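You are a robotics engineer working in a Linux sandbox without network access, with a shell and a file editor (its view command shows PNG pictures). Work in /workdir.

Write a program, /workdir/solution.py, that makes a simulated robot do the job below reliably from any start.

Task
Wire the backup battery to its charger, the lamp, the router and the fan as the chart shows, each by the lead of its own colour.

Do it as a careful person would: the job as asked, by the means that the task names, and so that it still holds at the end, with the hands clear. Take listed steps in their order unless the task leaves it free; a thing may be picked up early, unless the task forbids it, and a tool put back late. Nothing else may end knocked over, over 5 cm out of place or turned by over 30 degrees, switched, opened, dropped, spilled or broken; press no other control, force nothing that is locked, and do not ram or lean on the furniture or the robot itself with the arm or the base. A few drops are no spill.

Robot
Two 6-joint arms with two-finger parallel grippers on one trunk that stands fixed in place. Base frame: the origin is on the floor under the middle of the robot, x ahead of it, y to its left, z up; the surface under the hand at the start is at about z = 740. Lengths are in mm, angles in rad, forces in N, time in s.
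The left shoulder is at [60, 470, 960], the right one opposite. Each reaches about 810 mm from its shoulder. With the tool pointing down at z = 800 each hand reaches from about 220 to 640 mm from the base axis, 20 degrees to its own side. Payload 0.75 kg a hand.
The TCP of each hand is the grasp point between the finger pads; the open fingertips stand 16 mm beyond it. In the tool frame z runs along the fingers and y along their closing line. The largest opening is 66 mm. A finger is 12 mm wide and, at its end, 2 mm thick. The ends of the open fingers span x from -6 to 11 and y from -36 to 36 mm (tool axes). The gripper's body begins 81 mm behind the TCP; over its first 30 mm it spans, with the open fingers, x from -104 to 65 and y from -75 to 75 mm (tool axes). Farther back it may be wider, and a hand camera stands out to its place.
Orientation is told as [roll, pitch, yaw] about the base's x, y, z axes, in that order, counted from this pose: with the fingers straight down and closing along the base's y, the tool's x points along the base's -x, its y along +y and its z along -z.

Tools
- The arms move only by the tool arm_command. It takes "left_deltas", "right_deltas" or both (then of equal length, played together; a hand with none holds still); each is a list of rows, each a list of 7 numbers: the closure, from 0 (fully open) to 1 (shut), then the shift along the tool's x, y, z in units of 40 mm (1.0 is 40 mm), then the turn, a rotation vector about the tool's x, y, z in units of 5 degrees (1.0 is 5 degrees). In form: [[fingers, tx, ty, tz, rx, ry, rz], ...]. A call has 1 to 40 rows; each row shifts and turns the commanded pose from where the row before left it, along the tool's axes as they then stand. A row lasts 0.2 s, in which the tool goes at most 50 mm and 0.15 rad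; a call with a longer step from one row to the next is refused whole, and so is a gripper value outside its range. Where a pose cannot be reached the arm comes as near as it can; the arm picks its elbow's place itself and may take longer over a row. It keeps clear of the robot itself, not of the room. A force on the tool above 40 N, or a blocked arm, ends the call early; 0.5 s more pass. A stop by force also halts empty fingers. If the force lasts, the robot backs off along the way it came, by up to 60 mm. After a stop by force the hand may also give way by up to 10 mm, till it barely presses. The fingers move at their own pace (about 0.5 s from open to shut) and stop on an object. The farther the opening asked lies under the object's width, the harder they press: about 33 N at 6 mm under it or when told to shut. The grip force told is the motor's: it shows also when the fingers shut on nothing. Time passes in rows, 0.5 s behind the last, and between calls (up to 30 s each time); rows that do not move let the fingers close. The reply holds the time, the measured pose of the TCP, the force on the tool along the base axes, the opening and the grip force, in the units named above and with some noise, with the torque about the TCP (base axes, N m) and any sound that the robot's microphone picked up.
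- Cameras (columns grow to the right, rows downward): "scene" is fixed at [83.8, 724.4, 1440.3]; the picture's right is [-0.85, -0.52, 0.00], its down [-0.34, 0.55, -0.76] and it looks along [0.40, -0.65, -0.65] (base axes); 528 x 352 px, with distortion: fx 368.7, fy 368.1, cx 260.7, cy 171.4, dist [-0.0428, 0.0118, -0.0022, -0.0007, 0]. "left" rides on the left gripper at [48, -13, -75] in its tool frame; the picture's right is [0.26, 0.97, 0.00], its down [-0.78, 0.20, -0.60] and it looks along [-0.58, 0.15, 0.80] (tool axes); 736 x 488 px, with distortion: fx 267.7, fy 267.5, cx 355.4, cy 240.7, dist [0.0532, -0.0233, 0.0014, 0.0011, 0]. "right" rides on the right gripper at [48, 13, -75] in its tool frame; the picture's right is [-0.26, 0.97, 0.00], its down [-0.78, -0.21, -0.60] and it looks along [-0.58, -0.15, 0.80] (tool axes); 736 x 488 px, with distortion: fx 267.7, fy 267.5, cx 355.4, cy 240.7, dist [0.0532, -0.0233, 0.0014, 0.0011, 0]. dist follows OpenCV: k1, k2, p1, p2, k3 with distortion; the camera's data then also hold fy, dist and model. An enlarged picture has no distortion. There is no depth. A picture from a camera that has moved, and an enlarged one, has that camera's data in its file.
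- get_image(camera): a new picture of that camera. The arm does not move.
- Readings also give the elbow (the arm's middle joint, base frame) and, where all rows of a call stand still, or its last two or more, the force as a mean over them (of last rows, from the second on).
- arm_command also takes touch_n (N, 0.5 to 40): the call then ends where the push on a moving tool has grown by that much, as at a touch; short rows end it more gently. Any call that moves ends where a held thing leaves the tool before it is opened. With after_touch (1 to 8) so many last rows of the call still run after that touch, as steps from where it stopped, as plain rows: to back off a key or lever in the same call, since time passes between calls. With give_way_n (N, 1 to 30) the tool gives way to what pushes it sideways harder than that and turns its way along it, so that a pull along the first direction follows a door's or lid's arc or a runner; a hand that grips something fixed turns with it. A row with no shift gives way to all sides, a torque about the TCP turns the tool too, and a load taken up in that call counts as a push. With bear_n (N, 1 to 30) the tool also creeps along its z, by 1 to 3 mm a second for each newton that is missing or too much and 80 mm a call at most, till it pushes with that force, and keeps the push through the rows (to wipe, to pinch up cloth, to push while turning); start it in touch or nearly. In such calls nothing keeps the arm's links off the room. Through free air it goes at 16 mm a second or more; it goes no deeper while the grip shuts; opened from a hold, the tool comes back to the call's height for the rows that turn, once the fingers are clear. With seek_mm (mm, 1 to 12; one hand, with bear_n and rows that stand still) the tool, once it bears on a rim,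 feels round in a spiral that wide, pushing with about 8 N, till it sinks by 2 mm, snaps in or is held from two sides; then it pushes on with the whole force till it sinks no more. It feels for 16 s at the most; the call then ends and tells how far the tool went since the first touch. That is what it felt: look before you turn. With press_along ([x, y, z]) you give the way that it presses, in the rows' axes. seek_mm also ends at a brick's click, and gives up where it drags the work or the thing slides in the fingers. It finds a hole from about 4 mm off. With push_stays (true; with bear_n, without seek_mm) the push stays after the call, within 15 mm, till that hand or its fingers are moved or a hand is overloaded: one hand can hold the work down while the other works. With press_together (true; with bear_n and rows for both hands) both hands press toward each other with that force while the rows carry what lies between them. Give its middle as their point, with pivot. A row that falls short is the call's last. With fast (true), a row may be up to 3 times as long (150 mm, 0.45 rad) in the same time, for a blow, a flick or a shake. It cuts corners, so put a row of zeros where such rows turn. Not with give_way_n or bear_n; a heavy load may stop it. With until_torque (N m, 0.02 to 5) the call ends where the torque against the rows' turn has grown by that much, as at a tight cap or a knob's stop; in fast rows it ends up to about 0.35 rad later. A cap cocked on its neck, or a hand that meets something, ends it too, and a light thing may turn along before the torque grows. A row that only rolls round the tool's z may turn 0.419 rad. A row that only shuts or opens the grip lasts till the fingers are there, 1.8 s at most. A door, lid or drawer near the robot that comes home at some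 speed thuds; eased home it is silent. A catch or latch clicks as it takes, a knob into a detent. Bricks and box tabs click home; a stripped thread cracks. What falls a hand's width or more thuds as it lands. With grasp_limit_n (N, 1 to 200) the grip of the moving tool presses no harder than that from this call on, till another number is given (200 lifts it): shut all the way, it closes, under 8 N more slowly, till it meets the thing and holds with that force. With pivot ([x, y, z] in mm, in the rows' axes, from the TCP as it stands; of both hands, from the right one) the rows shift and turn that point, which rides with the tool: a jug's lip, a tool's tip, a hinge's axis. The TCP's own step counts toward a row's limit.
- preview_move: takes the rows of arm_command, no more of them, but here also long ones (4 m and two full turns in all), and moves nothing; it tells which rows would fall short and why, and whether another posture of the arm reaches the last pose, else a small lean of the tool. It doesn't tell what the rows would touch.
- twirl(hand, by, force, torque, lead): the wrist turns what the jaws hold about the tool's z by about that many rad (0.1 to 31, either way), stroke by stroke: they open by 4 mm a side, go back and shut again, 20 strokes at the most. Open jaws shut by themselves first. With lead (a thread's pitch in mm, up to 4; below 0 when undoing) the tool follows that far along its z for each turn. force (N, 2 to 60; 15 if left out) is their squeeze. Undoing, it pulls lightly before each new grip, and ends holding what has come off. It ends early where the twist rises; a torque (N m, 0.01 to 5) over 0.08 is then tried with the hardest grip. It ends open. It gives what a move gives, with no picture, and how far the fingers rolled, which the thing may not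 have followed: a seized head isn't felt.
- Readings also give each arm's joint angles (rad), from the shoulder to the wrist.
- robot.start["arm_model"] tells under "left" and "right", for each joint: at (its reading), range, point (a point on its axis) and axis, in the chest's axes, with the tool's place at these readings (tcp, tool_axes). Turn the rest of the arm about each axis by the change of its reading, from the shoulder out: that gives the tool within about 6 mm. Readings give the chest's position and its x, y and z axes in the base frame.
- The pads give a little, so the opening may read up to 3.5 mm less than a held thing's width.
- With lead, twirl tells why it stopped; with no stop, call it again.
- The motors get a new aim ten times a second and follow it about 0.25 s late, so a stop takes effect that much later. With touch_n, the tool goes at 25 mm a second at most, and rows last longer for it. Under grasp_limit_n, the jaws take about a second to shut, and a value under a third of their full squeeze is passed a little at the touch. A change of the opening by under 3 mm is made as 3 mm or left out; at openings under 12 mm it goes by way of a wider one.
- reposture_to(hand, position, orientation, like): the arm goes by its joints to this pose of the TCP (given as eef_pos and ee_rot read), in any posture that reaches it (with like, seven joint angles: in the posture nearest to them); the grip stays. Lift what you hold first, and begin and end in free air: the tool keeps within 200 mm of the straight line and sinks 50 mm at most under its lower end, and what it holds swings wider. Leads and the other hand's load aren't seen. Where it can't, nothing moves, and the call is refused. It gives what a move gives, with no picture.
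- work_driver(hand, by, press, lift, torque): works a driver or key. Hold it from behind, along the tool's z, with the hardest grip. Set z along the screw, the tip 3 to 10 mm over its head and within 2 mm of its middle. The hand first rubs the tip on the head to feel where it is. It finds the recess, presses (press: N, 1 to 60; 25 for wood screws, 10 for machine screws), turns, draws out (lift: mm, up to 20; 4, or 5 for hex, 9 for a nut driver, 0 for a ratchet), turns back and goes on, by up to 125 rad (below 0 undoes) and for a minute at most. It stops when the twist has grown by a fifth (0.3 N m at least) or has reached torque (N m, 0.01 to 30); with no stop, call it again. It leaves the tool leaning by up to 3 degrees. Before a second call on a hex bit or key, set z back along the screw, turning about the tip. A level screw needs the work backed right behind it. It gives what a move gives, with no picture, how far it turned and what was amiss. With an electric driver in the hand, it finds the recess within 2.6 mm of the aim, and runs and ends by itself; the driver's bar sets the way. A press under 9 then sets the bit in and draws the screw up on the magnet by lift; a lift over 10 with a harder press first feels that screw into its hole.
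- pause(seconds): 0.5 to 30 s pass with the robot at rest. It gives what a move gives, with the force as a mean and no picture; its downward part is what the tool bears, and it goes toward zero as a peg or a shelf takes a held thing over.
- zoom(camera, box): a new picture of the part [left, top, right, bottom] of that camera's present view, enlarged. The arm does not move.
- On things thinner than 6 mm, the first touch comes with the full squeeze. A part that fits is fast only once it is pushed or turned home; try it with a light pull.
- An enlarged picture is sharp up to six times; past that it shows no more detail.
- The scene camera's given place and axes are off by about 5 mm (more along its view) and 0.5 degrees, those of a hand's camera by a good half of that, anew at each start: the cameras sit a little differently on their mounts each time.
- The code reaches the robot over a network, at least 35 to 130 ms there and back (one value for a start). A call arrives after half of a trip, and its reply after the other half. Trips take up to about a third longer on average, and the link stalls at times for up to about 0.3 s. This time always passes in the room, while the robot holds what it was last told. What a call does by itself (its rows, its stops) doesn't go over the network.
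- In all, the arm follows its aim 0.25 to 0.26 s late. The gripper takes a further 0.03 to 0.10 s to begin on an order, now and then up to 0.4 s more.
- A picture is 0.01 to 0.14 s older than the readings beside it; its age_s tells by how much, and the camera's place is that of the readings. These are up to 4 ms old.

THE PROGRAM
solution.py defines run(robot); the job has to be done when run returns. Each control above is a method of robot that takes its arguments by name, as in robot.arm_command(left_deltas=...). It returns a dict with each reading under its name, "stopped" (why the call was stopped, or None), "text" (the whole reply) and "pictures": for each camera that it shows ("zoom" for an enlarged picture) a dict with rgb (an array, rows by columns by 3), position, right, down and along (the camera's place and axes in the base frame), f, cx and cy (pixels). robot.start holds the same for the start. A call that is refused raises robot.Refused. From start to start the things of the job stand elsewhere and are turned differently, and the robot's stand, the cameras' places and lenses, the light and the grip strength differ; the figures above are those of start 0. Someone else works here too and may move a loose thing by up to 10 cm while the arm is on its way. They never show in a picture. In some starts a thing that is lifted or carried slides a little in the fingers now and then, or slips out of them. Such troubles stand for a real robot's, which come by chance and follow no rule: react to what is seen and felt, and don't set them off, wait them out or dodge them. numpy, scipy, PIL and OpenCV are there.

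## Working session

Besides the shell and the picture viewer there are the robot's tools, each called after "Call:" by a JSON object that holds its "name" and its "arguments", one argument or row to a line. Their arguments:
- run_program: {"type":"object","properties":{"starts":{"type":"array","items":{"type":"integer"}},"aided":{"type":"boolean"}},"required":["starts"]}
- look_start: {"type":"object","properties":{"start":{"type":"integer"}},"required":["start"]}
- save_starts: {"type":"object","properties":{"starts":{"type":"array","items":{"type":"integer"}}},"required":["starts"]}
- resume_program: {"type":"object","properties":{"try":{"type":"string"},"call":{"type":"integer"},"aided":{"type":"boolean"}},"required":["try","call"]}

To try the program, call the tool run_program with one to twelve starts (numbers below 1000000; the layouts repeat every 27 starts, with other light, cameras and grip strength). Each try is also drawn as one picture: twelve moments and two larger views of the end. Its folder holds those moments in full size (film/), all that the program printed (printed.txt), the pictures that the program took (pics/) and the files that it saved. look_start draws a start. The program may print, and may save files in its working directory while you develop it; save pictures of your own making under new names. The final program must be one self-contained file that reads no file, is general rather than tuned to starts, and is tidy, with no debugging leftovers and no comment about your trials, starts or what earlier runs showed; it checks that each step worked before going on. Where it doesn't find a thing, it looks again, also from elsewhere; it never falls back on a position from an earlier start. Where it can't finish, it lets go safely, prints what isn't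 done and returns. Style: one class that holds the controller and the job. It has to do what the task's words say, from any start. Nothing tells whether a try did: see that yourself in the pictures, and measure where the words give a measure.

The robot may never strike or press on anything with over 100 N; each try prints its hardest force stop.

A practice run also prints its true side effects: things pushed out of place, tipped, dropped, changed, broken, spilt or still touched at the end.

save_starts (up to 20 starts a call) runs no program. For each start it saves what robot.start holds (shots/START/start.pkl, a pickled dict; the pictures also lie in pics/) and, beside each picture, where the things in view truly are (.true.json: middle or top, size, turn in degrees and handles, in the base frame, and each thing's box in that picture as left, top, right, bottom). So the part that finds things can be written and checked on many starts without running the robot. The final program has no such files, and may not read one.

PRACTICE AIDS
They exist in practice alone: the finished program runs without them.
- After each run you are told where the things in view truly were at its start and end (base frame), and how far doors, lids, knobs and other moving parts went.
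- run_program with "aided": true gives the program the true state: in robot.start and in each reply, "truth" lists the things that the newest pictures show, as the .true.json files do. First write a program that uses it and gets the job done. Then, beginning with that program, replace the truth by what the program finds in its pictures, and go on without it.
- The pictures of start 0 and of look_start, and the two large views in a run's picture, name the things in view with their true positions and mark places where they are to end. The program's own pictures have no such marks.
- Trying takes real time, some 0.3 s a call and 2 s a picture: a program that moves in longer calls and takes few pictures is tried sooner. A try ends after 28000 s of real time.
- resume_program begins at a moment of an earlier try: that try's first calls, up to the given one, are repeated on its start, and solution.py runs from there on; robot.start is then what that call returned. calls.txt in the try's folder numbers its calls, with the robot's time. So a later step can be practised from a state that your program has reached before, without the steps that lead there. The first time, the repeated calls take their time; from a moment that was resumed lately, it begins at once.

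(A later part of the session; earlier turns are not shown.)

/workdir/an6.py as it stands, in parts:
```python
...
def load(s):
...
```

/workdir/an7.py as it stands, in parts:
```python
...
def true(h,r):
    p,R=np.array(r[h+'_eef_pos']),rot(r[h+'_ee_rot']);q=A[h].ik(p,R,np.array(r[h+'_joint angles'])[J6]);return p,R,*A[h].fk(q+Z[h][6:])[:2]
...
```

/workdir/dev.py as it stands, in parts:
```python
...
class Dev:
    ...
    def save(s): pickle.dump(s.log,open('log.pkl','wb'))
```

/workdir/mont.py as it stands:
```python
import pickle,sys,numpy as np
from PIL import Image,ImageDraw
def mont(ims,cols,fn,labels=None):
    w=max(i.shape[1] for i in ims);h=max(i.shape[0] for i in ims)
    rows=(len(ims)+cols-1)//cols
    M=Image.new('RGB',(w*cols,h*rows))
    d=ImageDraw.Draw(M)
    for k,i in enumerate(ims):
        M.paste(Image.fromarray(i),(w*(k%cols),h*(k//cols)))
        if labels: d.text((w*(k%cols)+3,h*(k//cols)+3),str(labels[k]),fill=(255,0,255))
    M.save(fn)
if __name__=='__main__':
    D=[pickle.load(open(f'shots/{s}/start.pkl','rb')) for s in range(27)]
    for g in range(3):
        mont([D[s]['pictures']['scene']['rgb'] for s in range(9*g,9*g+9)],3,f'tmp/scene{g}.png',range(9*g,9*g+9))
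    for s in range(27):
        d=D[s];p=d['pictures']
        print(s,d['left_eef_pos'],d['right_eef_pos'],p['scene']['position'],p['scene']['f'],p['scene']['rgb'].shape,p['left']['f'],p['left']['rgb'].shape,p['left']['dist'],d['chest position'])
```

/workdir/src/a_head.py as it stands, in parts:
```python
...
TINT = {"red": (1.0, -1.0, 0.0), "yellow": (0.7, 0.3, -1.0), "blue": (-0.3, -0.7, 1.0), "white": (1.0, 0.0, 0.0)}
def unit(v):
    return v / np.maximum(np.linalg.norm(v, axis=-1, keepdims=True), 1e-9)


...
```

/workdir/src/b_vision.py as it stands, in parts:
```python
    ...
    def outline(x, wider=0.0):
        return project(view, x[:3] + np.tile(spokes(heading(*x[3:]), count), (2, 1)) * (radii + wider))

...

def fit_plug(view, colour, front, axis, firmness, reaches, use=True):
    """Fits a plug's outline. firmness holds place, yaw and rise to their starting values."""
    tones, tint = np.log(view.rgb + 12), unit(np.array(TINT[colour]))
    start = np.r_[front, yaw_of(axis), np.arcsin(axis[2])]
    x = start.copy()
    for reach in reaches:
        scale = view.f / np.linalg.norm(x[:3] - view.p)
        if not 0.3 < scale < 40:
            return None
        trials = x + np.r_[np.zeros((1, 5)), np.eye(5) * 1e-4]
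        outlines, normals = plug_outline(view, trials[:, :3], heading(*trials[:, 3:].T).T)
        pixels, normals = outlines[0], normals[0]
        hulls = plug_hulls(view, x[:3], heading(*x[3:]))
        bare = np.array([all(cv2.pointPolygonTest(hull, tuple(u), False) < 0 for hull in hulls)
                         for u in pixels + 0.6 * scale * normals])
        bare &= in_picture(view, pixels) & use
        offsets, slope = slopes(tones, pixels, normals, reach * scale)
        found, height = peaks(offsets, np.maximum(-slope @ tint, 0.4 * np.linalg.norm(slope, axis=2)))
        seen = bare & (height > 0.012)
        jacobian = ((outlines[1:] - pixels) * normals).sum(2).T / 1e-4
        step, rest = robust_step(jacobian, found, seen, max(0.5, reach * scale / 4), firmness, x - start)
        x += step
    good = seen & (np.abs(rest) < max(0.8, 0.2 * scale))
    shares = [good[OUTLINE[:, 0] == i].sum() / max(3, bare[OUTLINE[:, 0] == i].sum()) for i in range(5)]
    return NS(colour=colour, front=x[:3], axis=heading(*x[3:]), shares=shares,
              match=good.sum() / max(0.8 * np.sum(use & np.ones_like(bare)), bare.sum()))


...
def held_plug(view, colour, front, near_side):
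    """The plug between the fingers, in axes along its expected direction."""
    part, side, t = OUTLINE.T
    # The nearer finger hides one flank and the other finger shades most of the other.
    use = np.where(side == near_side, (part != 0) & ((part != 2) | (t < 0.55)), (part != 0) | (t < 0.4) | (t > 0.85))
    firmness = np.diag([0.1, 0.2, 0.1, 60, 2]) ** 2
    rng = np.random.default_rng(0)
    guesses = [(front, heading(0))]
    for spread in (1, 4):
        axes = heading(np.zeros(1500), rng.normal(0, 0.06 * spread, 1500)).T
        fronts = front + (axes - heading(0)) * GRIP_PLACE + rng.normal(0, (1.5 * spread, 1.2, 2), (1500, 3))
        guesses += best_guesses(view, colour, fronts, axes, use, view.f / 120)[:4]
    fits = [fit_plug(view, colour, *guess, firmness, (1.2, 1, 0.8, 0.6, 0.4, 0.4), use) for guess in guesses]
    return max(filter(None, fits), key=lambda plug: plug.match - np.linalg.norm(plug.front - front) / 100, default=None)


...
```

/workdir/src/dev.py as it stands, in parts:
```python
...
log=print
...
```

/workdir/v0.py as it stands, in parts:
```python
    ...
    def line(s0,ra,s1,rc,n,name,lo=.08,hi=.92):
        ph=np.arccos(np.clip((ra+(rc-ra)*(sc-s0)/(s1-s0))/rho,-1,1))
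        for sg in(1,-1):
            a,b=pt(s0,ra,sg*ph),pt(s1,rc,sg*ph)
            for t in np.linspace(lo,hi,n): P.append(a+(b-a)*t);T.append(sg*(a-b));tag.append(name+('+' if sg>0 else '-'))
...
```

```bash
cd /workdir && cat src/e_job.py; cat src/dev*; cat build.sh
```

```text
    def loose_plugs(self, view, colour, low, high):
        """The plugs that lie in front of the board, without those in its sockets."""
        seated = [unit(mouth - inward * BODY / 2 - view.p) for mouth, inward in map(self.socket, self.done)]
        return [plug for plug in find_plugs(view, colour, low, high)
                if (middle_of(plug) - self.board[:3]) @ heading(self.board[3]) < -12
                and all(np.linalg.norm(np.cross(middle_of(plug) - view.p, ray)) > 12 for ray in seated)]

    def search(self, colour, count, y):
        """Looks over the table, beginning near y, till it has seen so many loose plugs of a colour."""
        found = []
        for side_y, (x, lean) in sorted(product((350, 140, -140, -350), ((400, 0.1), (310, -0.1), (440, 0.25))),
                                        key=lambda spot: abs(spot[0] - y)):
            arm = self.use(self.arms[side_y < 0])
            if self.go(arm, [x, side_y, TABLE + 200], attitude(0, lean)):
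                for plug in self.loose_plugs(self.look(arm), colour, (160, side_y - 280), (660, side_y + 280)):
                    if plug.match > 0.7 and all(np.linalg.norm(middle_of(plug) - middle_of(p)) > 12 for p in found):
                        found.append(plug)
            if len(found) >= count:
                break
        return sorted(found, key=lambda plug: -plug.match)[:count]

    def use(self, arm):
        """Gets the other arm out of this one's way."""
        for other in self.arms:
            if other is not arm and np.linalg.norm(self.tool(other).p - [350, 330 * other.side, 1000]) > 50:
                self.park(other)
        return arm

    # Planning

    def rate(self, arm, poses):
        """Joint angles and cost of each of some poses, for either bend of the wrist."""
        p, R = map(np.array, zip(*poses))
        q, cost = postures(arm, p, R)
        return q, cost + unease(self.clearance(p, R), 4, 18)

    def plan_entry(self, arm, hold, number, start):
        """The best roll about the plug for pushing it into a socket, coming from the joint angles start."""
        mouth, inward = self.socket(number)
        rolls = np.linspace(-0.8, 0.8, 17)
        q, cost = self.rate(arm, [carrying(hold, mouth - inward * gap, self.board[3], roll)
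                                  for gap in (STANDOFF, -2) for roll in rolls])
        (far, near), cost = np.split(q, 2, 1), sum(np.split(cost, 2, 1)) / 2 + (rolls / 0.6) ** 2
        twist = np.abs((far - start)[..., 3] + (far - start)[..., 5])
        cost = cost + 0.1 * np.abs(far - start).sum(2) + unease(-twist, -7, -2) + unease(-np.abs(far - near).max(2), -1, -0.3)
        best = np.unravel_index(cost.argmin(), cost.shape)
        return NS(cost=cost[best], q=far[best], roll=rolls[best[1]])

    def plan_pick(self, plug, number, arms):
        """The best arm and lean for taking a plug to a socket."""
        plans = []
        for arm in arms:
            leans = np.linspace(0.15, 0.65, 6)
            q, cost = self.rate(arm, [carrying(usual_hold(lean), plug.front + UP * up, yaw_of(plug.axis))
                                      for up in (LIFT, 0) for lean in leans])
            (high, low), cost = np.split(q, 2, 1), sum(np.split(cost, 2, 1)) / 2 + ((leans - 0.5) / 0.25) ** 2
            cost = cost + unease(-np.abs(high - low).max(2), -1.2, -0.4)
            for bend, i in np.argwhere(cost < np.inf):
                entry = self.plan_entry(arm, usual_hold(leans[i]), number, high[bend, i])
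                plans.append(NS(arm=arm, lean=leans[i], q=high[bend, i], cost=cost[bend, i] + min(entry.cost, 100)))
        if not plans:
            raise Trouble("the plug lies where no hand can take it")
        return min(plans, key=lambda plan: plan.cost)

    # Handling a plug

    def holds(self, arm):
        return arm.closure == 1 and 10 < self.reply[arm.hand + "_opening"] < 13.5

    def hover(self, arm, hold, plug):
        """Stands just over a plug and finds it anew from there."""
        for _ in range(4):
            self.shift(arm, *carrying(hold, plug.front + UP * 30 - plug.axis * 10, yaw_of(plug.axis)))
            near = middle_of(plug)
            seen = self.loose_plugs(self.look(arm), plug.colour, near[:2] - 60, near[:2] + 60)
            fresh = min(seen, key=lambda p: np.linalg.norm(middle_of(p) - near), default=None)
            if fresh is None or fresh.axis @ plug.axis < 0.9:
                break
            plug = fresh
            log('hover', plug.front, plug.axis, 'moved', middle_of(plug) - near, round(plug.match, 2))
            if np.linalg.norm(middle_of(plug) - near) < 10:
                return plug
        raise Trouble("the plug is not where it was seen")

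    def pick(self, plug, plan):
        """Takes a plug from the table and tells how it sits in the fingers."""
        arm, hold = self.use(plan.arm), usual_hold(plan.lean)
        arm.closure = 0.55
        self.travel(arm, plan.q)
        plug = self.hover(arm, hold, plug)
        p, R = carrying(hold, plug.front, yaw_of(plug.axis))
        self.shift(arm, p + UP * 6, R, 5)
        for up in np.arange(1, -10, -1.5):
            self.shift(arm, p + UP * up, R, 3, free=False)
            if self.tool(arm).p[2] > p[2] + up + 1.5 and up < 0:
                break
        self.relax(arm)
        self.grip(arm, 0)
        log('grip', self.reply[arm.hand + '_opening'], self.reply[arm.hand + '_finger_force'], up, self.tool(arm).p - p)
        if not self.holds(arm):
            raise Trouble("the fingers did not close on the plug alone")
        self.shift(arm, p + UP * LIFT, R)
        return self.measure(arm, NS(colour=plug.colour, **vars(hold)))

    def measure(self, arm, hold):
        """Finds the plug between the fingers."""
        if not self.holds(arm):
            raise Trouble("the plug slipped out of the fingers")
        tool, axes = self.tool(arm), plug_axes(hold.axis)
        view = self.look(arm, tool.p + tool.R @ (hold.front - hold.axis * 20), 3.0)
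        view.p, view.R = (view.p - tool.p) @ tool.R @ axes, (tool.R @ axes).T @ view.R
        plug = held_plug(view, hold.colour, hold.front @ axes, arm.side)
        log('held', axes @ plug.front, axes @ plug.axis, 'change', plug.front - hold.front @ axes, plug.axis, round(plug.match, 2), np.array(plug.shares))
        if plug is None or plug.match < 0.55:
            raise Trouble("the plug cannot be made out in the fingers")
        return NS(colour=hold.colour, front=axes @ plug.front, axis=axes @ plug.axis)

    def sight_socket(self, arm, hold, number, roll):
        """Measures a socket's mouth through the gap between the fingers."""
        mouth, inward = self.socket(number)
        p, R = carrying(hold, mouth - inward * 38, self.board[3], roll)
        self.shift(arm, p - R[:, 1] * 9 * arm.side, R, 8)
        ring = fit_ring(self.look(arm, mouth, 4), mouth, inward, 0.01, (3, 2, 1.5, 1, 0.6, 0.4, 0.4), 1.0)
        log('ring', ring.centre - mouth, ring.normal, round(ring.rim, 2), round(ring.hole, 2), 'at', self.tool(arm).p - p + R[:, 1] * 9 * arm.side, (arm.lag * 1000).round().ravel())
        if ring is None or ring.rim < 0.5 or np.linalg.norm(ring.centre - mouth) > 6:
            raise Trouble("the socket cannot be made out")
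        return ring.centre

    def press_in(self, arm, hold, mouth, roll):
        """Feeds the plug along the socket's axis, pushing harder once the pin is in. Tells whether it went home."""
        yaw, ahead = self.board[3], heading(0)
        axes = turn(UP * yaw)

        def joints(place):
            return inverse(arm, *carrying(hold, mouth + axes @ place, yaw, roll), arm.q + arm.offsets)[0] - arm.offsets

        def front():
            tool = self.tool(arm)
            return (tool.p + tool.R @ hold.front - mouth) @ axes

        self.shift(arm, *carrying(hold, mouth - axes[:, 0] * 28, yaw, roll), 3)
        way = np.tanh((joints(0 * ahead) - joints(-20 * ahead)) / 0.006)
        slack = arm.lag.mean(0) + way * (arm.lag[1] - arm.lag[0]) / 2
        bias, push, snapped = np.zeros(3), 0.0, False
        log('   ', front())
        for _ in range(45):
            place = front()
            step = 3.0 if place[0] < -PIN - 8 else 1.0 if place[0] < -PIN - 1 and np.hypot(*place[1:]) > 0.6 else 2.0
            goal = ahead * (place[0] + step)
            aim = joints(goal + bias) + slack + push * axes[:, 0] @ self.tool(arm).J[:3] / STIFFNESS
            ran = self.send(arm, eased(arm.aim, aim))
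            miss = goal - front()
            log('   ', front(), 'push %.1f' % push, bias, np.array(self.reply[arm.hand + '_wrist_force']))
            if snapped or not ran or not self.holds(arm):
                break
            snapped = "heard: snap" in self.reply["text"]
            touching = goal[0] > -PIN - 2
            bias += 0.4 * np.clip(miss, -1.2, 1.2) * [not touching, 1, 1] * (np.linalg.norm(miss) < 2.5 or goal[0] > -20)
            push = max(0.0, push + 1.2 * miss[0] * touching)
            if push > np.interp(front()[0], (-PIN + 1.5, -PIN + 5), (7, 30)) or touching and np.hypot(*miss[1:]) > 4:
                break
        home = snapped or "heard: snap" in self.reply["text"]
        self.relax(arm)
        return home

    def relax(self, arm):
        """Takes all push out of the joints."""
        self.send(arm, eased(arm.aim, arm.q + arm.lag.mean(0)))

    def seat(self, arm, hold, number):
        """Carries a held plug to a socket, pushes it home and lets go of it."""
        for aside, up in ((0, 0), (0, 0), (0, 0.9), (0, -0.9), (0.8, 0), (-0.8, 0)):
            entry = self.plan_entry(arm, hold, number, arm.q + arm.offsets)
            log('entry', round(entry.cost, 1), round(entry.roll, 1), entry.q)
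            if entry.cost == np.inf:
                raise Trouble("the socket cannot be reached with this grip")
            self.travel(arm, entry.q)
            hold = self.measure(arm, hold)
            mouth = self.sight_socket(arm, hold, number, entry.roll)
            if self.press_in(arm, hold, mouth + [0, aside, up], entry.roll):
                self.done.add(number)
                return self.let_go(arm)
            self.look(arm, mouth, 3)
            tool = self.tool(arm)
            self.shift(arm, tool.p - heading(self.board[3]) * 25, tool.R, 5, free=False)
        raise Trouble("the plug does not go in")

    def let_go(self, arm):
        """Opens the fingers a little and draws them away."""
        self.relax(arm)
        self.grip(arm, 28)
        tool = self.tool(arm)
        self.shift(arm, tool.p - tool.R[:, 2] * 40, tool.R)

    def lay_down(self, arm, number):
        """Lays a held plug on the table before a socket, where either hand can take it afresh."""
        mouth, inward = self.socket(number)
        places = [mouth - inward * back + [0, aside * arm.side, BODY_R - SOCKET_HEIGHT]
                  for back in (80, 130, 180) for aside in range(-120, 161, 40)]
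        poses = [carrying(usual_hold(0.3), place, self.board[3]) for place in places]
        q, cost = self.rate(arm, [(p + UP * LIFT, R) for p, R in poses])
        cost = cost + self.rate(arm, poses)[1] + np.linalg.norm(places - mouth, axis=1) / 30
        bend, best = np.unravel_index(cost.argmin(), cost.shape)
        self.travel(arm, q[bend, best])
        self.shift(arm, poses[best][0] + UP * 3, poses[best][1], 6, free=False)

    # The job

    def wire(self, colour):
        """Plugs in whichever ends of a lead are loose."""
        ends = [k for k, socket in enumerate(SOCKETS) if socket[3] == colour]
        for attempt in range(5):
            empty = [k for k in ends if k not in self.done]
            if not empty:
                return
            arm = None
            try:
                plugs = self.search(colour, len(empty), np.mean([self.socket(k)[0][1] for k in empty]))
                if not plugs:
                    raise Trouble("no loose plug is to be seen")
                plug, number = self.choose(plugs, empty)
                plan = self.plan_pick(plug, number, self.arms)
                arm = plan.arm
                log('==', number, colour, arm.hand, 't', self.reply['t'], plug.front, plug.axis, round(plan.lean, 2), round(plan.cost, 1), plan.q)
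                self.seat(arm, self.pick(plug, plan), number)
            except Trouble as trouble:
                print(f"The {colour} lead: {trouble}.")
                if arm:
                    if self.holds(arm):
                        self.lay_down(arm, number)
                    self.let_go(arm)

    def choose(self, plugs, empty):
        """A plug and its socket, so that the lead neither crosses itself nor drags its other end far."""
        def distance(plug, number):
            return np.linalg.norm(plug.front - self.socket(number)[0])

        if len(plugs) == 1:
            return plugs[0], min(empty, key=lambda k: distance(plugs[0], k))
        plugs = sorted(plugs, key=lambda plug: -plug.front[1])
        first = int(distance(plugs[0], empty[1]) < distance(plugs[1], empty[0]))
        return plugs[first], empty[first]

    def work(self):
        for arm in self.arms:
            self.park(arm)
        for arm in self.arms[::-1]:
            self.survey(self.use(arm))
            log(len(self.sightings), round(self.fit.cost), self.board, np.degrees(arm.offsets), arm.mount)
        for colour in ("red", "yellow", "white", "blue"):
            self.wire(colour)
        for arm in self.arms:
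            self.park(arm)
        log('DONE', sorted(self.done))


def run(robot):
    Wiring(robot).work()


# ---- dev recorder
import pickle, time, sys, os
np.set_printoptions(precision=2, suppress=True, linewidth=220)
VIEWS=[]
_look=Wiring.look
def look(self,arm,*a,**k):
    v=_look(self,arm,*a,**k);v.marks=[];v.who=sys._getframe(1).f_code.co_name;v.hand=arm.hand;v.t=self.reply['t'];VIEWS.append(v);return v
Wiring.look=look
_fp=fit_plug
def fit_plug(view,*a,**k):
    r=_fp(view,*a,**k)
    if r and hasattr(view,'marks'): view.marks.append((plug_outline(view,r.front,r.axis)[0],r.match));view.fp=(a,k)
    return r
_fr=fit_ring
def fit_ring(view,*a,**k):
    r=_fr(view,*a,**k)
    if r and hasattr(view,'marks') and (r.rim>.7 or view.who!='survey'): view.marks.append((project(view,r.centre+np.r_[spokes(r.normal,36)*RING,spokes(r.normal,12)*HOLE]),r.rim));view.fr=(a,k)
    return r
fit_ring=fit_ring
_note=Wiring.note
def note(self,reply):
    _note(self,reply)
    for l in reply['text'].split('\n'):
        if not l.startswith(('t:','left_','right_','chest','left joints','right joints','stops so')): print('   >> t=%.0f'%reply['t'],l[:200])
Wiring.note=note
def dump():
    os.makedirs('ov',exist_ok=True)
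    for i,v in enumerate(VIEWS):
        im=v.rgb.clip(0,255).astype(np.uint8);v.rgb=cv2.imencode('.jpg',im,[cv2.IMWRITE_JPEG_QUALITY,97,cv2.IMWRITE_JPEG_SAMPLING_FACTOR,cv2.IMWRITE_JPEG_SAMPLING_FACTOR_444])[1]
        for P,m in v.marks:
            if m>.55 or v.f>400:
                for u in P: cv2.circle(im,tuple(int(x) for x in np.clip(u,-1e4,1e4).round()),1 if v.f>400 else 0,(0,255,0) if m>.7 else (255,0,255),-1)
        cv2.imwrite('ov/%03d_%s_%s_%d.jpg'%(i,v.who,v.hand[0],v.t),im[::-1,::-1,::-1],[cv2.IMWRITE_JPEG_QUALITY,92])
    pickle.dump(VIEWS,open('views.pkl','wb'))
log=print
_hp=held_plug
def held_plug(view,*a):
    r=_hp(view,*a);view.hp=a;view.marks=[(plug_outline(view,r.front,r.axis)[0],r.match)];return r
_run=run
def run(robot):
    import io,contextlib
    f=io.StringIO()
    try:
        with contextlib.redirect_stdout(f): _run(robot)
    finally:
        open('log.txt','w').write(f.getvalue());dump()
        print('\n'.join(l[:110] for l in f.getvalue().split('\n') if l.startswith(('The','DONE','Not','All')) or ('>>' in l and 'snap' not in l)))
#!/bin/bash
# usage: build.sh [tail]
cd /workdir
cat src/a_head.py src/b_vision.py src/c_body.py src/d_class.py > solution.py
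[ -f src/e_job.py ] && cat src/e_job.py >> solution.py
for t in "$@"; do cat src/$t.py >> solution.py; done
python -m py_compile solution.py && wc -l solution.py
```

```bash
cd /workdir && ls runs | tail -8; cat ds.py tv.py v3.py ov.py; grep -v '^    ' runs/015_start17/log.txt | cut -c1-220 | head -70
```

```text
010_start0
011_start0
012_start0
013_start0
014_start0
015_start0
015_start17
015_start9
import pickle,glob,sys
exec(''.join(open(f'src/{n}.py').read() for n in('a_head','b_vision','c_body')))
from mont import mont
np.set_printoptions(precision=2,suppress=True,linewidth=220)
def views(pat,who):
    out=[]
    for f in sorted(glob.glob(f'runs/{pat}/views.pkl')):
        for i,v in enumerate(pickle.load(open(f,'rb'))):
            if v.who in who:
                v.rgb=cv2.imdecode(v.rgb,1).astype(np.float32);v.name=f.split('/')[1].replace('start','').lstrip('0')+':%d'%i;out.append(v)
    return out
exec(open('src/a_head.py').read()+open('src/b_vision.py').read())
import pickle,json,time
from r1 import mkview
from an2 import fit
np.set_printoptions(precision=1,suppress=True,linewidth=200)
from mont import mont
tot=0;miss=[];errs=[];ims=[];t0=time.time()
for s in range(27):
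    d=pickle.load(open(f'shots/{s}/start.pkl','rb'))
    for c in['left','right']:
        T=[t for t in json.load(open(f'shots/{s}/pics/000_{c}.true.json'))['things']]
        v=mkview(d['pictures'][c]);T=[t for t in T if 'plug' in t['name'] and 'box' in t]
        for col in TINT:
            P=find_plugs(v,col,np.array([200,-600]),np.array([560,600]))
            for t in T:
                b=np.array(t['box'])
                if t['name'].startswith(col):
                    m=[p for p in P if np.linalg.norm(project(v,p.front-15*p.axis)-(b[:2]+b[2:])/2)<16]
                    P=[p for p in P if not any(p is x for x in m)]
                    if m: e=(np.degrees(yaw_of(m[0].axis))-t['yaw']-90+180)%360-180;errs.append((e,m[0].match))
                    if b.min()>8 and b[2]<728 and b[3]<480 and (not m or abs(e)>15):
                        miss.append((s,c,col,round(e) if m else None));x,y=(b[:2]+b[2:])//2;ims.append(cv2.resize(cv2.getRectSubPix(v.rgb.clip(0,255).astype(np.uint8),(60,60),(float(x),float(y))),(120,120)))
            for p in P: print('false',s,c,col,p.front,round(p.match,2))
print(len(errs),'match pct',np.percentile(np.array(errs)[:,1],[2,10,50])*100,time.time()-t0)
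mont(ims,12,'tmp/a.png',[f'{m[0]}{m[1][0]} {m[2]} {m[3]}' for m in miss])
from ds import *
import time
V=views(sys.argv[1],['measure']);t=time.time();out=[]
rng=np.random.default_rng(1)
for v in V:
    r=held_plug(v,*v.hp);tip=r.front+PIN*r.axis
    # the same from a disturbed expectation
    Q=turn([0,rng.normal(0,.15),0]);u=NS(**vars(v));u.p=v.p@Q;u.R=Q.T@v.R
    f=(r.front-r.axis*17)@Q+[17+rng.normal(0,4),0,rng.normal(0,1.5)];r2=held_plug(u,v.hp[0],f,v.hp[2])
    out.append('%s%s %.2f %s %.3f|%.1f'%(v.name[3:],v.hp[0][0],r.match,(r.front-v.hp[1]).round(1),r.axis[2],np.linalg.norm(Q@(r2.front+PIN*r2.axis)-tip)))
for i in range(0,len(out),3):print('\t'.join(out[i:i+3]))
print((time.time()-t)/len(V)/2)
import sys,glob,re
from mont import *
run=sorted(glob.glob('runs/%03d_start%s'%(int(sys.argv[1].split('_')[0]),sys.argv[1].split('_')[1] if '_' in sys.argv[1] else '*')))[0]
F=sorted(glob.glob(run+'/ov/*.jpg'));s=sys.argv[2]
if re.match(r'^[-\d:]+$',s) and ':' in s: F=eval('F['+s+']')
elif re.match(r'^[-\d,]+$',s): F=[F[int(i)] for i in s.split(',')]
else: F=[f for f in F if re.search(s,f.split('/')[-1])]
cols=int(sys.argv[3]) if len(sys.argv)>3 else 3;W=min(736,1500//cols)
mont([np.array(Image.open(f).resize((W,W*2//3),Image.LANCZOS)) for f in F],cols,'tmp/a.png',[f.split('/')[-1][:-4] for f in F]);print(len(F))
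21 3 [569.66  82.98 784.97   0.02] [-0.   -0.23 -0.19 -0.6   0.09  0.92] [ 0.   -0.    0.    1.93  0.91 -2.66]
49 16 [562.22  90.79 784.83   0.03] [ 1.63  0.05 -0.01 -5.71  2.   -0.33] [-0.   -0.    0.   -2.48 -3.74  4.48]
== 0 red left t 81.5 [488.76 467.86 746.37] [ 1.   -0.09 -0.01] 0.25 2.5 [-0.01  0.36  2.05  0.05  0.49 -0.14]
hover [487.15 465.41 747.24] [ 1.   -0.1  -0.01] moved [-1.6  -2.32  0.85] 1.0
grip 11.5 30.5 -3.5 [ 1.38  0.05 -1.22]
held [-12.63  -0.76  13.66] [-0.96  0.01  0.27] change [-1.81 -0.76  1.68] [ 1.    0.01 -0.02] 0.96 [1.   0.86 1.   0.92 1.  ]
entry 1.8 0.0 [ 0.1   0.34  2.14 -0.09  0.39  0.2 ]
held [-12.64  -0.77  13.66] [-0.96  0.    0.27] change [ 0.01 -0.01  0.01] [ 1. -0.  0.] 0.91 [0.85 0.86 1.   0.92 1.  ]
ring [ 2.   -0.83 -1.67] [ 1.    0.02 -0.01] 1.0 0.35 at [-1.12  0.5  -1.03] [ -3. -39. -14.   2.  -1.  -5.   4.  -2.   1.   4.   6.   1.]
   >> t=130 heard: snap
== 2 red left t 143.7 [458.73 158.76 747.61] [ 1.   -0.08 -0.01] 0.55 0.2 [ 0.83  0.51  1.87 -0.85  0.5   1.46]
hover [457.19 158.08 749.2 ] [ 1.   -0.08  0.01] moved [-1.54 -0.61  1.37] 0.93
grip 11.8 29.5 -5.0 [ 3.27 -3.24 -0.81]
held [-8.29 -0.72 18.94] [-0.84  0.01  0.54] change [-5.05 -0.72  1.15] [ 1.    0.01 -0.02] 0.94 [0.95 0.7  1.   1.   1.  ]
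entry 0.4 0.0 [ 0.8   0.58  1.78 -0.88  0.54  1.55]
held [-8.36 -0.75 18.95] [-0.84  0.01  0.54] change [ 0.07 -0.04  0.03] [ 1. -0.  0.] 0.88 [0.75 0.7  1.   1.   1.  ]
ring [ 0.12 -0.01 -0.34] [ 1.    0.02 -0.01] 1.0 0.72 at [ 0.31  0.86 -1.28] [ -3. -41. -15.  -7.  -5.   0.   4.  -3.   0.  -3.   2.   5.]
   >> t=198 heard: snap
== 1 yellow left t 208.7 [466.91 417.95 746.11] [ 1.   -0.09 -0.01] 0.65 3.5 [ 0.15  0.27  2.43  0.19 -0.21 -0.14]
hover [463.54 412.79 748.07] [ 1.  -0.1 -0. ] moved [-3.35 -4.98  1.8 ] 1.0
grip 11.3 29.8 -5.0 [ 1.48 -2.07 -2.04]
held [-10.57  -0.67  21.91] [-0.79  0.01  0.61] change [-2.04 -0.67  1.91] [ 1.    0.01 -0.01] 0.84 [0.6  0.83 1.   0.94 1.  ]
entry 1.3 -0.6 [ 0.29  0.44  2.37 -0.46 -0.55  1.03]
held [-10.23  -0.76  21.5 ] [-0.79  0.01  0.62] change [-0.52 -0.08  0.13] [ 1.    0.   -0.01] 0.92 [0.8  1.   1.   0.94 1.  ]
ring [-0.32  0.2  -0.52] [ 1.    0.03 -0.01] 0.79 0.61 at [-0.16  1.5  -0.5 ] [ -2. -39. -13.   3.  -5.  -9.   3.   1.   1.   8.   3.  -2.]
   >> t=267 heard: snap
== 3 yellow left t 281.4 [452.5  205.42 747.52] [ 0.88  0.48 -0.  ] 0.55 0.4 [ 0.86  0.57  1.76 -0.75  0.84  1.88]
hover [451.63 204.66 748.69] [0.87 0.49 0.01] moved [-0.82 -0.85  1.  ] 0.93
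grip 11.8 30.0 -3.5 [ 0.39 -0.97 -1.44]
held [-12.27  -0.74  20.13] [-0.85  0.    0.52] change [-1.03 -0.74  2.21] [ 1.  0. -0.] 0.82 [0.55 0.7  1.   1.   1.  ]
entry 0.3 -0.1 [ 0.86  0.64  1.66 -0.77  0.53  1.52]
held [-12.24  -0.71  20.06] [-0.85  0.01  0.52] change [-0.06  0.03  0.04] [1. 0. 0.] 0.89 [0.8 0.7 1.  1.  1. ]
ring [-1.11  0.06 -0.06] [1.   0.03 0.  ] 1.0 0.69 at [-1.83  1.08 -1.47] [ -2. -42. -16.  -2.  -4.  -3.   4.  -2.  -1.   1.   5.   4.]
   >> t=332 heard: snap
== 6 white right t 347.4 [ 502.   -204.12  746.28] [ 0.96  0.28 -0.01] 0.45 1.0 [ 0.61  0.51  1.83 -0.37  0.39  0.64]
hover [ 499.56 -203.32  749.77] [ 0.96  0.29 -0.  ] moved [-2.39  0.62  3.39] 0.93
grip 11.5 29.6 -3.5 [ 0.95  1.51 -1.12]
held [-12.28  -0.07  18.8 ] [-0.89 -0.01  0.45] change [-1.16 -0.07  1.18] [ 1.   -0.01 -0.01] 0.75 [0.5 1.  0.6 1.  1. ]
entry 0.5 0.2 [ 0.76  0.61  1.7  -0.43  0.39  1.12]
held [-12.03   0.04  18.55] [-0.89 -0.01  0.46] change [-0.33  0.12  0.11] [ 1.    0.   -0.01] 0.74 [0.35 0.9  0.87 1.   0.83]
ring [0.72 0.17 0.02] [ 1.    0.03 -0.01] 1.0 0.43 at [-0.77 -1.03 -1.47] [ -3. -34. -16.  -2.  -6.  -4.   4.  -2.   1.   4.   3.   3.]
   >> t=398 heard: snap
== 4 white left t 413.5 [453.06  -0.69 747.88] [ 0.99 -0.12 -0.01] 0.55 1.5 [ 1.04  0.84  1.22 -0.6   0.83  1.28]
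hover [450.2   -0.81 751.08] [ 0.99 -0.11 -0.  ] moved [-2.87 -0.21  3.17] 0.93
grip 11.8 29.4 -5.0 [ 1.23  0.68 -2.34]
held [-13.01  -0.59  21.03] [-0.85  0.01  0.52] change [ 0.07 -0.59  1.83] [ 1.    0.01 -0.  ] 0.86 [1.   0.5  1.   0.86 0.67]
entry 0.6 -0.2 [ 0.9   0.71  1.52 -0.7   0.52  1.54]
held [-12.94  -0.62  20.9 ] [-0.85  0.01  0.52] change [-0.13 -0.03  0.07] [ 1. -0. -0.] 0.95 [1.   0.9  1.   0.93 0.83]
ring [-1.12  0.15  0.16] [1.   0.03 0.  ] 1.0 0.68 at [-0.72  0.79 -0.9 ] [ -3. -43. -15.  -5.  -7.  -4.   4.  -3.  -1.   1.  -0.   2.]
   >> t=466 heard: snap
== 5 blue left t 481.8 [451.18  57.   746.65] [ 0.99 -0.14 -0.02] 0.55 1.6 [ 0.98  0.69  1.53 -0.69  0.66  1.33]
hover [448.71  55.73 749.93] [ 0.99 -0.16 -0.01] moved [-2.42 -0.93  3.18] 0.99
grip 11.5 30.1 -5.0 [ 1.23 -0.76 -1.83]
held [-11.72  -0.69  19.9 ] [-0.85  0.01  0.52] change [-1.62 -0.69  2.12] [ 1.    0.01 -0.  ] 0.83 [0.85 0.4  1.   0.93 0.83]
entry 1.5 -0.3 [ 0.94  0.81  1.36 -0.64  0.51  1.54]
held [-11.61  -0.81  19.76] [-0.85  0.    0.53] change [-0.17 -0.11  0.07] [ 1. -0. -0.] 0.86 [0.75 0.8  1.   0.93 0.83]
ring [-1.69  0.27  0.51] [ 1.    0.03 -0.  ] 1.0 0.71 at [-0.73  0.94 -1.93] [ -1. -41. -16.  -4.  -5.  -1.   5.  -2.  -2.  -4.   1.   2.]
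   >> t=539 heard: snap
== 7 blue right t 554.4 [ 401.66 -250.67  746.41] [ 0.99 -0.15  0.  ] 0.65 1.0 [ 0.88  0.35  2.26  1.83 -0.57 -0.96]
hover [ 401.63 -250.78  748.68] [ 0.99 -0.15 -0.01] moved [-0.01  0.01  2.46] 0.89
grip 11.8 30.1 -3.5 [ 1.54  2.31 -0.62]
held [-9.03  0.3  22.25] [-0.78  0.01  0.63] change [-3.06  0.3   0.72] [ 1.    0.01 -0.03] 0.69 [0.35 0.5  1.   0.81 1.  ]
entry 0.2 -0.2 [ 0.69  0.51  2.01  1.8  -0.55 -1.38]
held [-8.99  0.33 22.19] [-0.78  0.01  0.63] change [-0.07  0.03  0.02] [ 1. -0. -0.] 0.62 [0.1  0.5  1.   0.88 1.  ]
ring [0.27 0.11 0.23] [ 1.    0.04 -0.01] 0.88 0.81 at [-0.13 -0.27 -1.08] [ -2. -33. -14.  -2.  -8.  -2.   5.  -2.   3.   2.   1.   2.]
   >> t=611 heard: snap
DONE [0, 1, 2, 3, 4, 5, 6, 7]
```

```bash
cd /workdir && ls runs/015_start17 runs/015_start17/film; ls runs/015_start17/*.png; nproc; free -g
```

```text
runs/015_start17:
calls.txt
film
film.png
log.txt
ov
pics
printed.txt
solution.py
views.pkl

runs/015_start17/film:
00_0s.png
01_26s.png
02_68s.png
03_92s.png
04_118s.png
05_152s.png
06_213s.png
07_264s.png
08_327s.png
09_404s.png
10_552s.png
11_628s.png
runs/015_start17/film.png
2
               total        used        free      shared  buff/cache   available
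Mem:               3           0           3           0           0           3
Swap:              0           0           0
```

View /workdir/runs/015_start17/film.png

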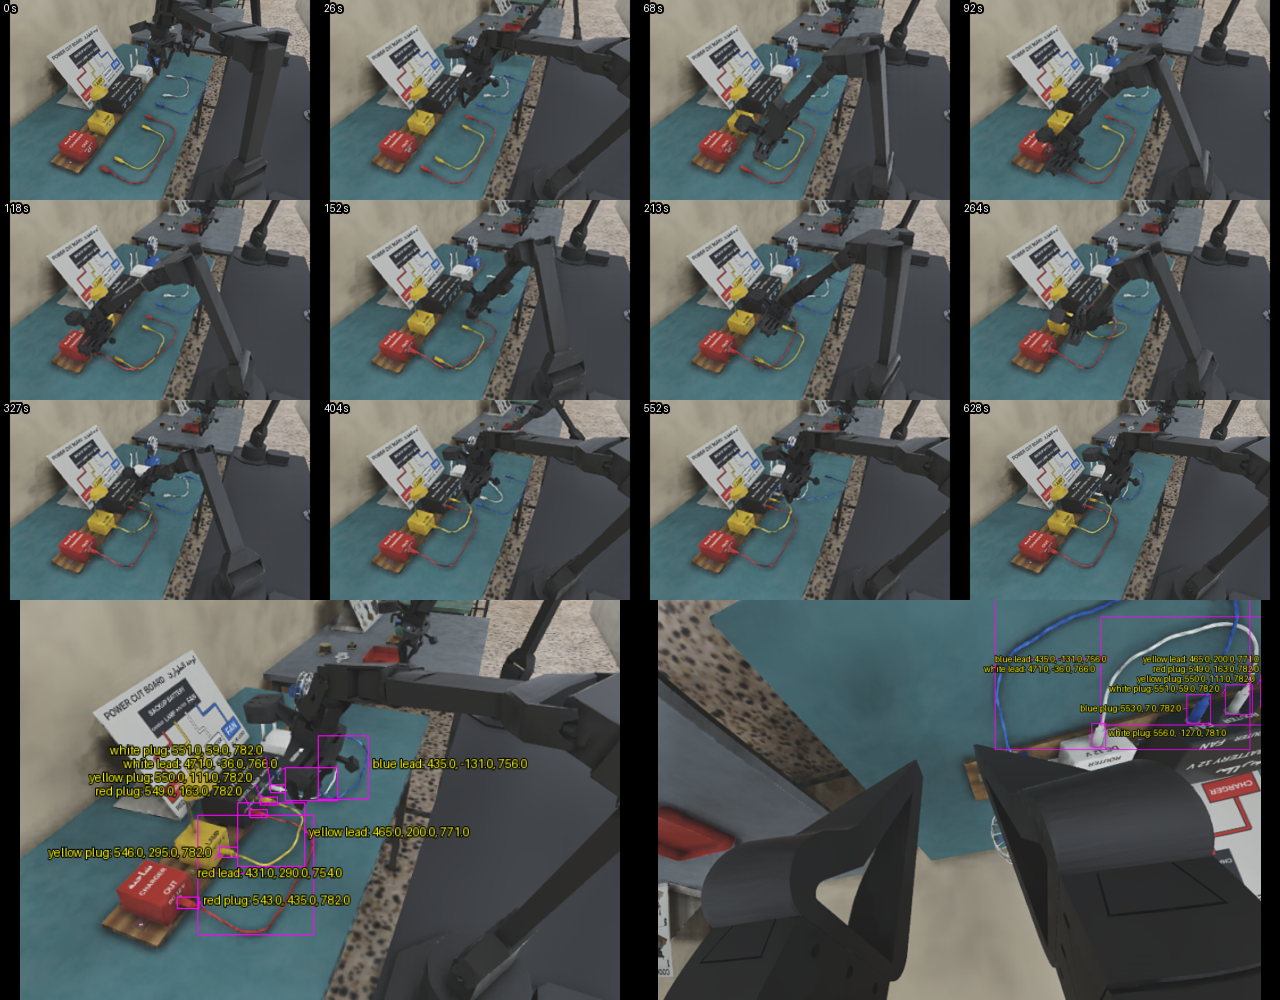

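```bash
cd /workdir && cat runs/015_start17/printed.txt; python - <<'E'
import json
d=json.load(open('shots/0/pics/000_scene.true.json'))
for t in d['things']: print({k:v for k,v in t.items() if k!='box'})
E
```

```text
DONE [0, 1, 2, 3, 4, 5, 6, 7]
{'name': 'red lead', 'centre': [292.0, 312.0, 742.0], 'corners': [[398.0, 458.0, 746.0], [288.0, 451.0, 742.0], [263.0, 175.0, 742.0], [371.0, 149.0, 746.0]], 'top_z': 746.0}
{'name': 'red plug', 'centre': [421.0, 456.0, 746.0], 'size': [13.0, 13.0, 50.0], 'yaw': -95.0, 'tilt': 90, 'foot_top_z': [740.0, 753.0]}
{'name': 'red plug', 'centre': [393.0, 147.0, 746.0], 'size': [13.0, 13.0, 50.0], 'yaw': -95.0, 'tilt': 90, 'foot_top_z': [740.0, 753.0]}
{'name': 'yellow lead', 'centre': [353.0, 338.0, 743.0], 'corners': [[442.0, 407.0, 746.0], [378.0, 421.0, 742.0], [316.0, 264.0, 742.0], [377.0, 228.0, 746.0]], 'top_z': 746.0}
{'name': 'yellow plug', 'centre': [464.0, 399.0, 746.0], 'size': [13.0, 13.0, 50.0], 'yaw': -110.0, 'tilt': 90, 'foot_top_z': [740.0, 753.0]}
{'name': 'yellow plug', 'centre': [398.0, 220.0, 746.0], 'size': [13.0, 13.0, 50.0], 'yaw': -110.0, 'tilt': 90, 'foot_top_z': [740.0, 753.0]}
{'name': 'white lead', 'centre': [362.0, -144.0, 743.0], 'corners': [[445.0, -68.0, 746.0], [376.0, -64.0, 742.0], [333.0, -220.0, 742.0], [395.0, -251.0, 746.0]], 'top_z': 746.0}
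{'name': 'white plug', 'centre': [417.0, -257.0, 746.0], 'size': [13.0, 13.0, 50.0], 'yaw': -105.0, 'tilt': 90, 'foot_top_z': [740.0, 753.0]}
{'name': 'white plug', 'centre': [467.0, -74.0, 746.0], 'size': [13.0, 13.0, 50.0], 'yaw': -105.0, 'tilt': 90, 'foot_top_z': [740.0, 753.0]}
{'name': 'blue lead', 'centre': [345.0, -153.0, 742.0], 'corners': [[470.0, -284.0, 746.0], [403.0, 18.0, 746.0], [296.0, -20.0, 742.0], [355.0, -290.0, 742.0]], 'top_z': 746.0}
{'name': 'blue plug', 'centre': [492.0, -279.0, 746.0], 'size': [13.0, 13.0, 50.0], 'yaw': -77.0, 'tilt': 90, 'foot_top_z': [740.0, 753.0]}
{'name': 'blue plug', 'centre': [425.0, 23.0, 746.0], 'size': [13.0, 13.0, 50.0], 'yaw': -78.0, 'tilt': 90, 'foot_top_z': [740.0, 753.0]}
```

```bash
cd /workdir && cp src/b_vision.py tmp/b_log.py && python - <<'E'
import re
s=open('src/b_vision.py').read()
s=s.replace('''def fit_plug(view, colour, front, axis, firmness, reaches, use=True):
    """Fits a plug's outline. firmness holds place, yaw and rise to their starting values."""
    tones, tint = np.log(view.rgb + 12), unit(np.array(TINT[colour]))
''','''def fit_plug(view, colour, front, axis, firmness, reaches, use=True, shaded=False):
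    """Fits a plug's outline. firmness holds place, yaw and rise to their starting values."""
    tones, tint = (np.log(view.rgb + 12) * 200, unit(np.array(TINT[colour]))) if shaded else (view.rgb, TINT[colour])
''')
s=s.replace('''np.maximum(-slope @ tint, 0.4 * np.linalg.norm(slope, axis=2)))
        seen = bare & (height > 0.012)''','''np.maximum(-slope @ tint, 0.4 * shaded * np.linalg.norm(slope, axis=2)))
        seen = bare & (height > 2.5)''')
s=s.replace('''match=good.sum() / max(0.8 * np.sum(use & np.ones_like(bare)), bare.sum()))''','''match=good.sum() / max(0.8 * np.sum(use), 30, bare.sum()))''')
s=s.replace("(1.2, 1, 0.8, 0.6, 0.4, 0.4), use) for guess","(1.2, 1, 0.8, 0.6, 0.4, 0.4), use, True) for guess")
open('src/b_vision.py','w').write(s)
E
python tv.py | tail -8; python v3.py '015*' | tail -22
```

```text
false 2 left red [565.5 342.  746.8] 0.66
false 3 right blue [ 450.6 -404.   746.7] 0.57
false 7 right blue [ 475.7 -499.8  746.3] 0.57
false 10 left red [556.3 380.  746.4] 0.61
false 12 left red [498.3 462.8 746.2] 0.61
false 15 right blue [ 555.9 -363.6  746.5] 0.59
false 16 right blue [ 582.7 -401.8  746.3] 0.59
296 match pct [66.4 84.  96.8] 23.807072162628174
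0:21r 0.93 [-2.3 -0.4  1.6] -0.015|0.0	0:22r 0.93 [-0.2  0.   0.1] -0.004|0.0	0:25r 0.95 [-0.2  0.   0.2] 0.017|0.0
0:28r 1.00 [-0.1  0.   0.4] 0.037|0.0	0:32r 0.91 [-0.8 -0.5  2.2] -0.016|0.0	0:33r 0.97 [-0.   0.1  0. ] -0.001|0.0
0:37y 0.89 [-2.3 -0.5  2.2] -0.016|0.1	0:38y 0.93 [-0.3 -0.   0.1] -0.004|0.0	0:42y 0.95 [-0.4 -0.3  1.8] -0.007|0.0
0:43y 0.91 [-0.5 -0.   0.2] -0.004|0.0	0:47w 0.91 [-0.9 -2.1  1.3] -0.012|0.1	0:48w 0.89 [ 0. -0.  0.] -0.001|0.0
0:51w 0.88 [ 0.6 -0.  -0.2] 0.011|0.1	0:54w 0.88 [-0.1  0.   0.1] 0.003|0.0	0:57w 0.86 [ 0.1 -0.  -0. ] 0.003|0.0
0:60w 0.91 [ 0.1 -0.  -0. ] 0.005|0.0	0:63w 0.89 [ 0.3 -0.1 -0.1] 0.008|0.0	0:68w 0.88 [-0.1 -1.9  1.4] 0.002|0.0
0:69w 0.88 [ 0.3 -0.  -0. ] 0.005|0.0	0:73w 0.88 [-0.3 -0.7 -2.2] -0.002|0.0	17:18r 0.93 [-1.7 -0.7  1.6] -0.024|0.0
17:19r 0.95 [ 0.2  0.  -0.1] 0.003|0.0	17:23r 0.91 [-5.  -0.7  1.2] -0.025|0.0	17:24r 0.96 [-0.2 -0.1  0.2] 0.000|0.0
17:28y 0.97 [-2.7 -0.7  2.1] -0.019|0.0	17:29y 0.99 [-0.8 -0.1  0.2] -0.012|0.0	17:33y 0.95 [-1.  -0.7  2.2] -0.004|0.0
17:34y 0.91 [-0.4 -0.   0.2] -0.005|0.0	17:38w 0.95 [-1.3 -0.   1.2] -0.017|0.0	17:39w 0.93 [-0.2  0.1  0.1] -0.005|0.0
17:43w 0.91 [-0.3 -0.6  2. ] -0.006|0.0	17:44w 0.96 [-0.6 -0.1  0.3] -0.007|0.0	17:48b 0.95 [-2.1 -0.7  2.3] -0.010|0.0
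17:49b 0.95 [-0.4 -0.   0.2] -0.006|0.0	17:53b 0.90 [-2.8  0.3  0.7] -0.024|0.0	17:54b 0.93 [ 0.1 -0.1 -0. ] -0.000|0.0
9:21r 0.93 [-1.4  1.1  1.9] -0.004|0.0	9:22r 0.86 [ 0.5 -0.1 -0.2] 0.007|0.1	9:26r 0.95 [-2.4  0.3  0.8] -0.017|0.0
9:27r 0.96 [-0.2 -0.   0.1] -0.007|0.0	9:31y 0.98 [-2.2  0.4  0.7] -0.010|0.0	9:32y 0.98 [-0.4 -0.   0.1] -0.007|0.0
9:36y 0.93 [0.3 1.1 1.9] 0.020|0.0	9:37y 0.93 [ 0.  -0.1  0. ] 0.001|0.0	9:42w 0.89 [-3.2  1.2  2.1] -0.008|0.0
9:43w 0.81 [ 0. -0. -0.] 0.002|0.0	9:48w 0.91 [-0.1  1.   1.9] -0.004|0.1	9:49w 0.93 [ 0.1 -0.1  0. ] 0.003|0.0
9:53b 0.86 [-3.8  1.1  1.6] -0.020|0.0	9:56b 0.82 [-1.2  0.9  1.4] 0.001|5.0	9:59b 0.77 [-1.1  0.9  0.6] 0.000|0.1
9:60b 0.74 [-0.8  0.1  0.4] -0.014|0.0	9:63b 0.62 [ 9.3 -0.9  0.6] 0.016|1.3	9:67b 0.81 [-2.1  1.   1.7] -0.015|0.0
9:68b 0.73 [ 2.4 -0.5 -1.2] -0.075|2.9	9:71b 0.62 [-1.6 -0.3  0.3] 0.011|17.0	9:75b 0.82 [-1.   0.9  1.9] -0.002|0.0
9:76b 0.74 [-0.1 -0.  -0.1] -0.078|1.0	9:79b 0.60 [ 8.2 -0.7  0.4] 0.013|2.3
0.19854345564114845
```

```bash
cd /workdir && python - <<'E'
import json,numpy as np
from PIL import Image,ImageDraw
W=Image.new('RGB',(1500,1000),'white');D=ImageDraw.Draw(W)
col={'red':'red','yellow':'orange','white':'gray','blue':'blue'}
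for s in range(27):
    T={}
    for c in ('scene','left','right'):
        for t in json.load(open(f'shots/{s}/pics/000_{c}.true.json'))['things']: T[t['name']+str(t['centre'])]=t
    ox,oy=(s%4)*375+187,(s//4)*142
    P=lambda p:(ox-p[1]*0.33,oy+(600-p[0])*0.33+5)
    D.text((ox-180,oy+5),str(s),fill='black')
    D.line([P((555,-400)),P((555,400))],fill='black')
    for t in T.values():
        k=t['name'].split()[0]
        if k not in col: print(s,t['name']);continue
        if 'lead' in t['name']:
            c=t['corners'];
            D.line([P(p) for p in c+c[:1]],fill=col[k])
        else:
            a=np.radians(t['yaw']+90);d=np.array([np.cos(a),np.sin(a),0])*25;c=np.array(t['centre'])
            D.line([P(c-d),P(c+d)],fill=col[k],width=5)
W.save('tmp/a.png')
E
```

```text
7 wiring chart
21 wiring chart
```

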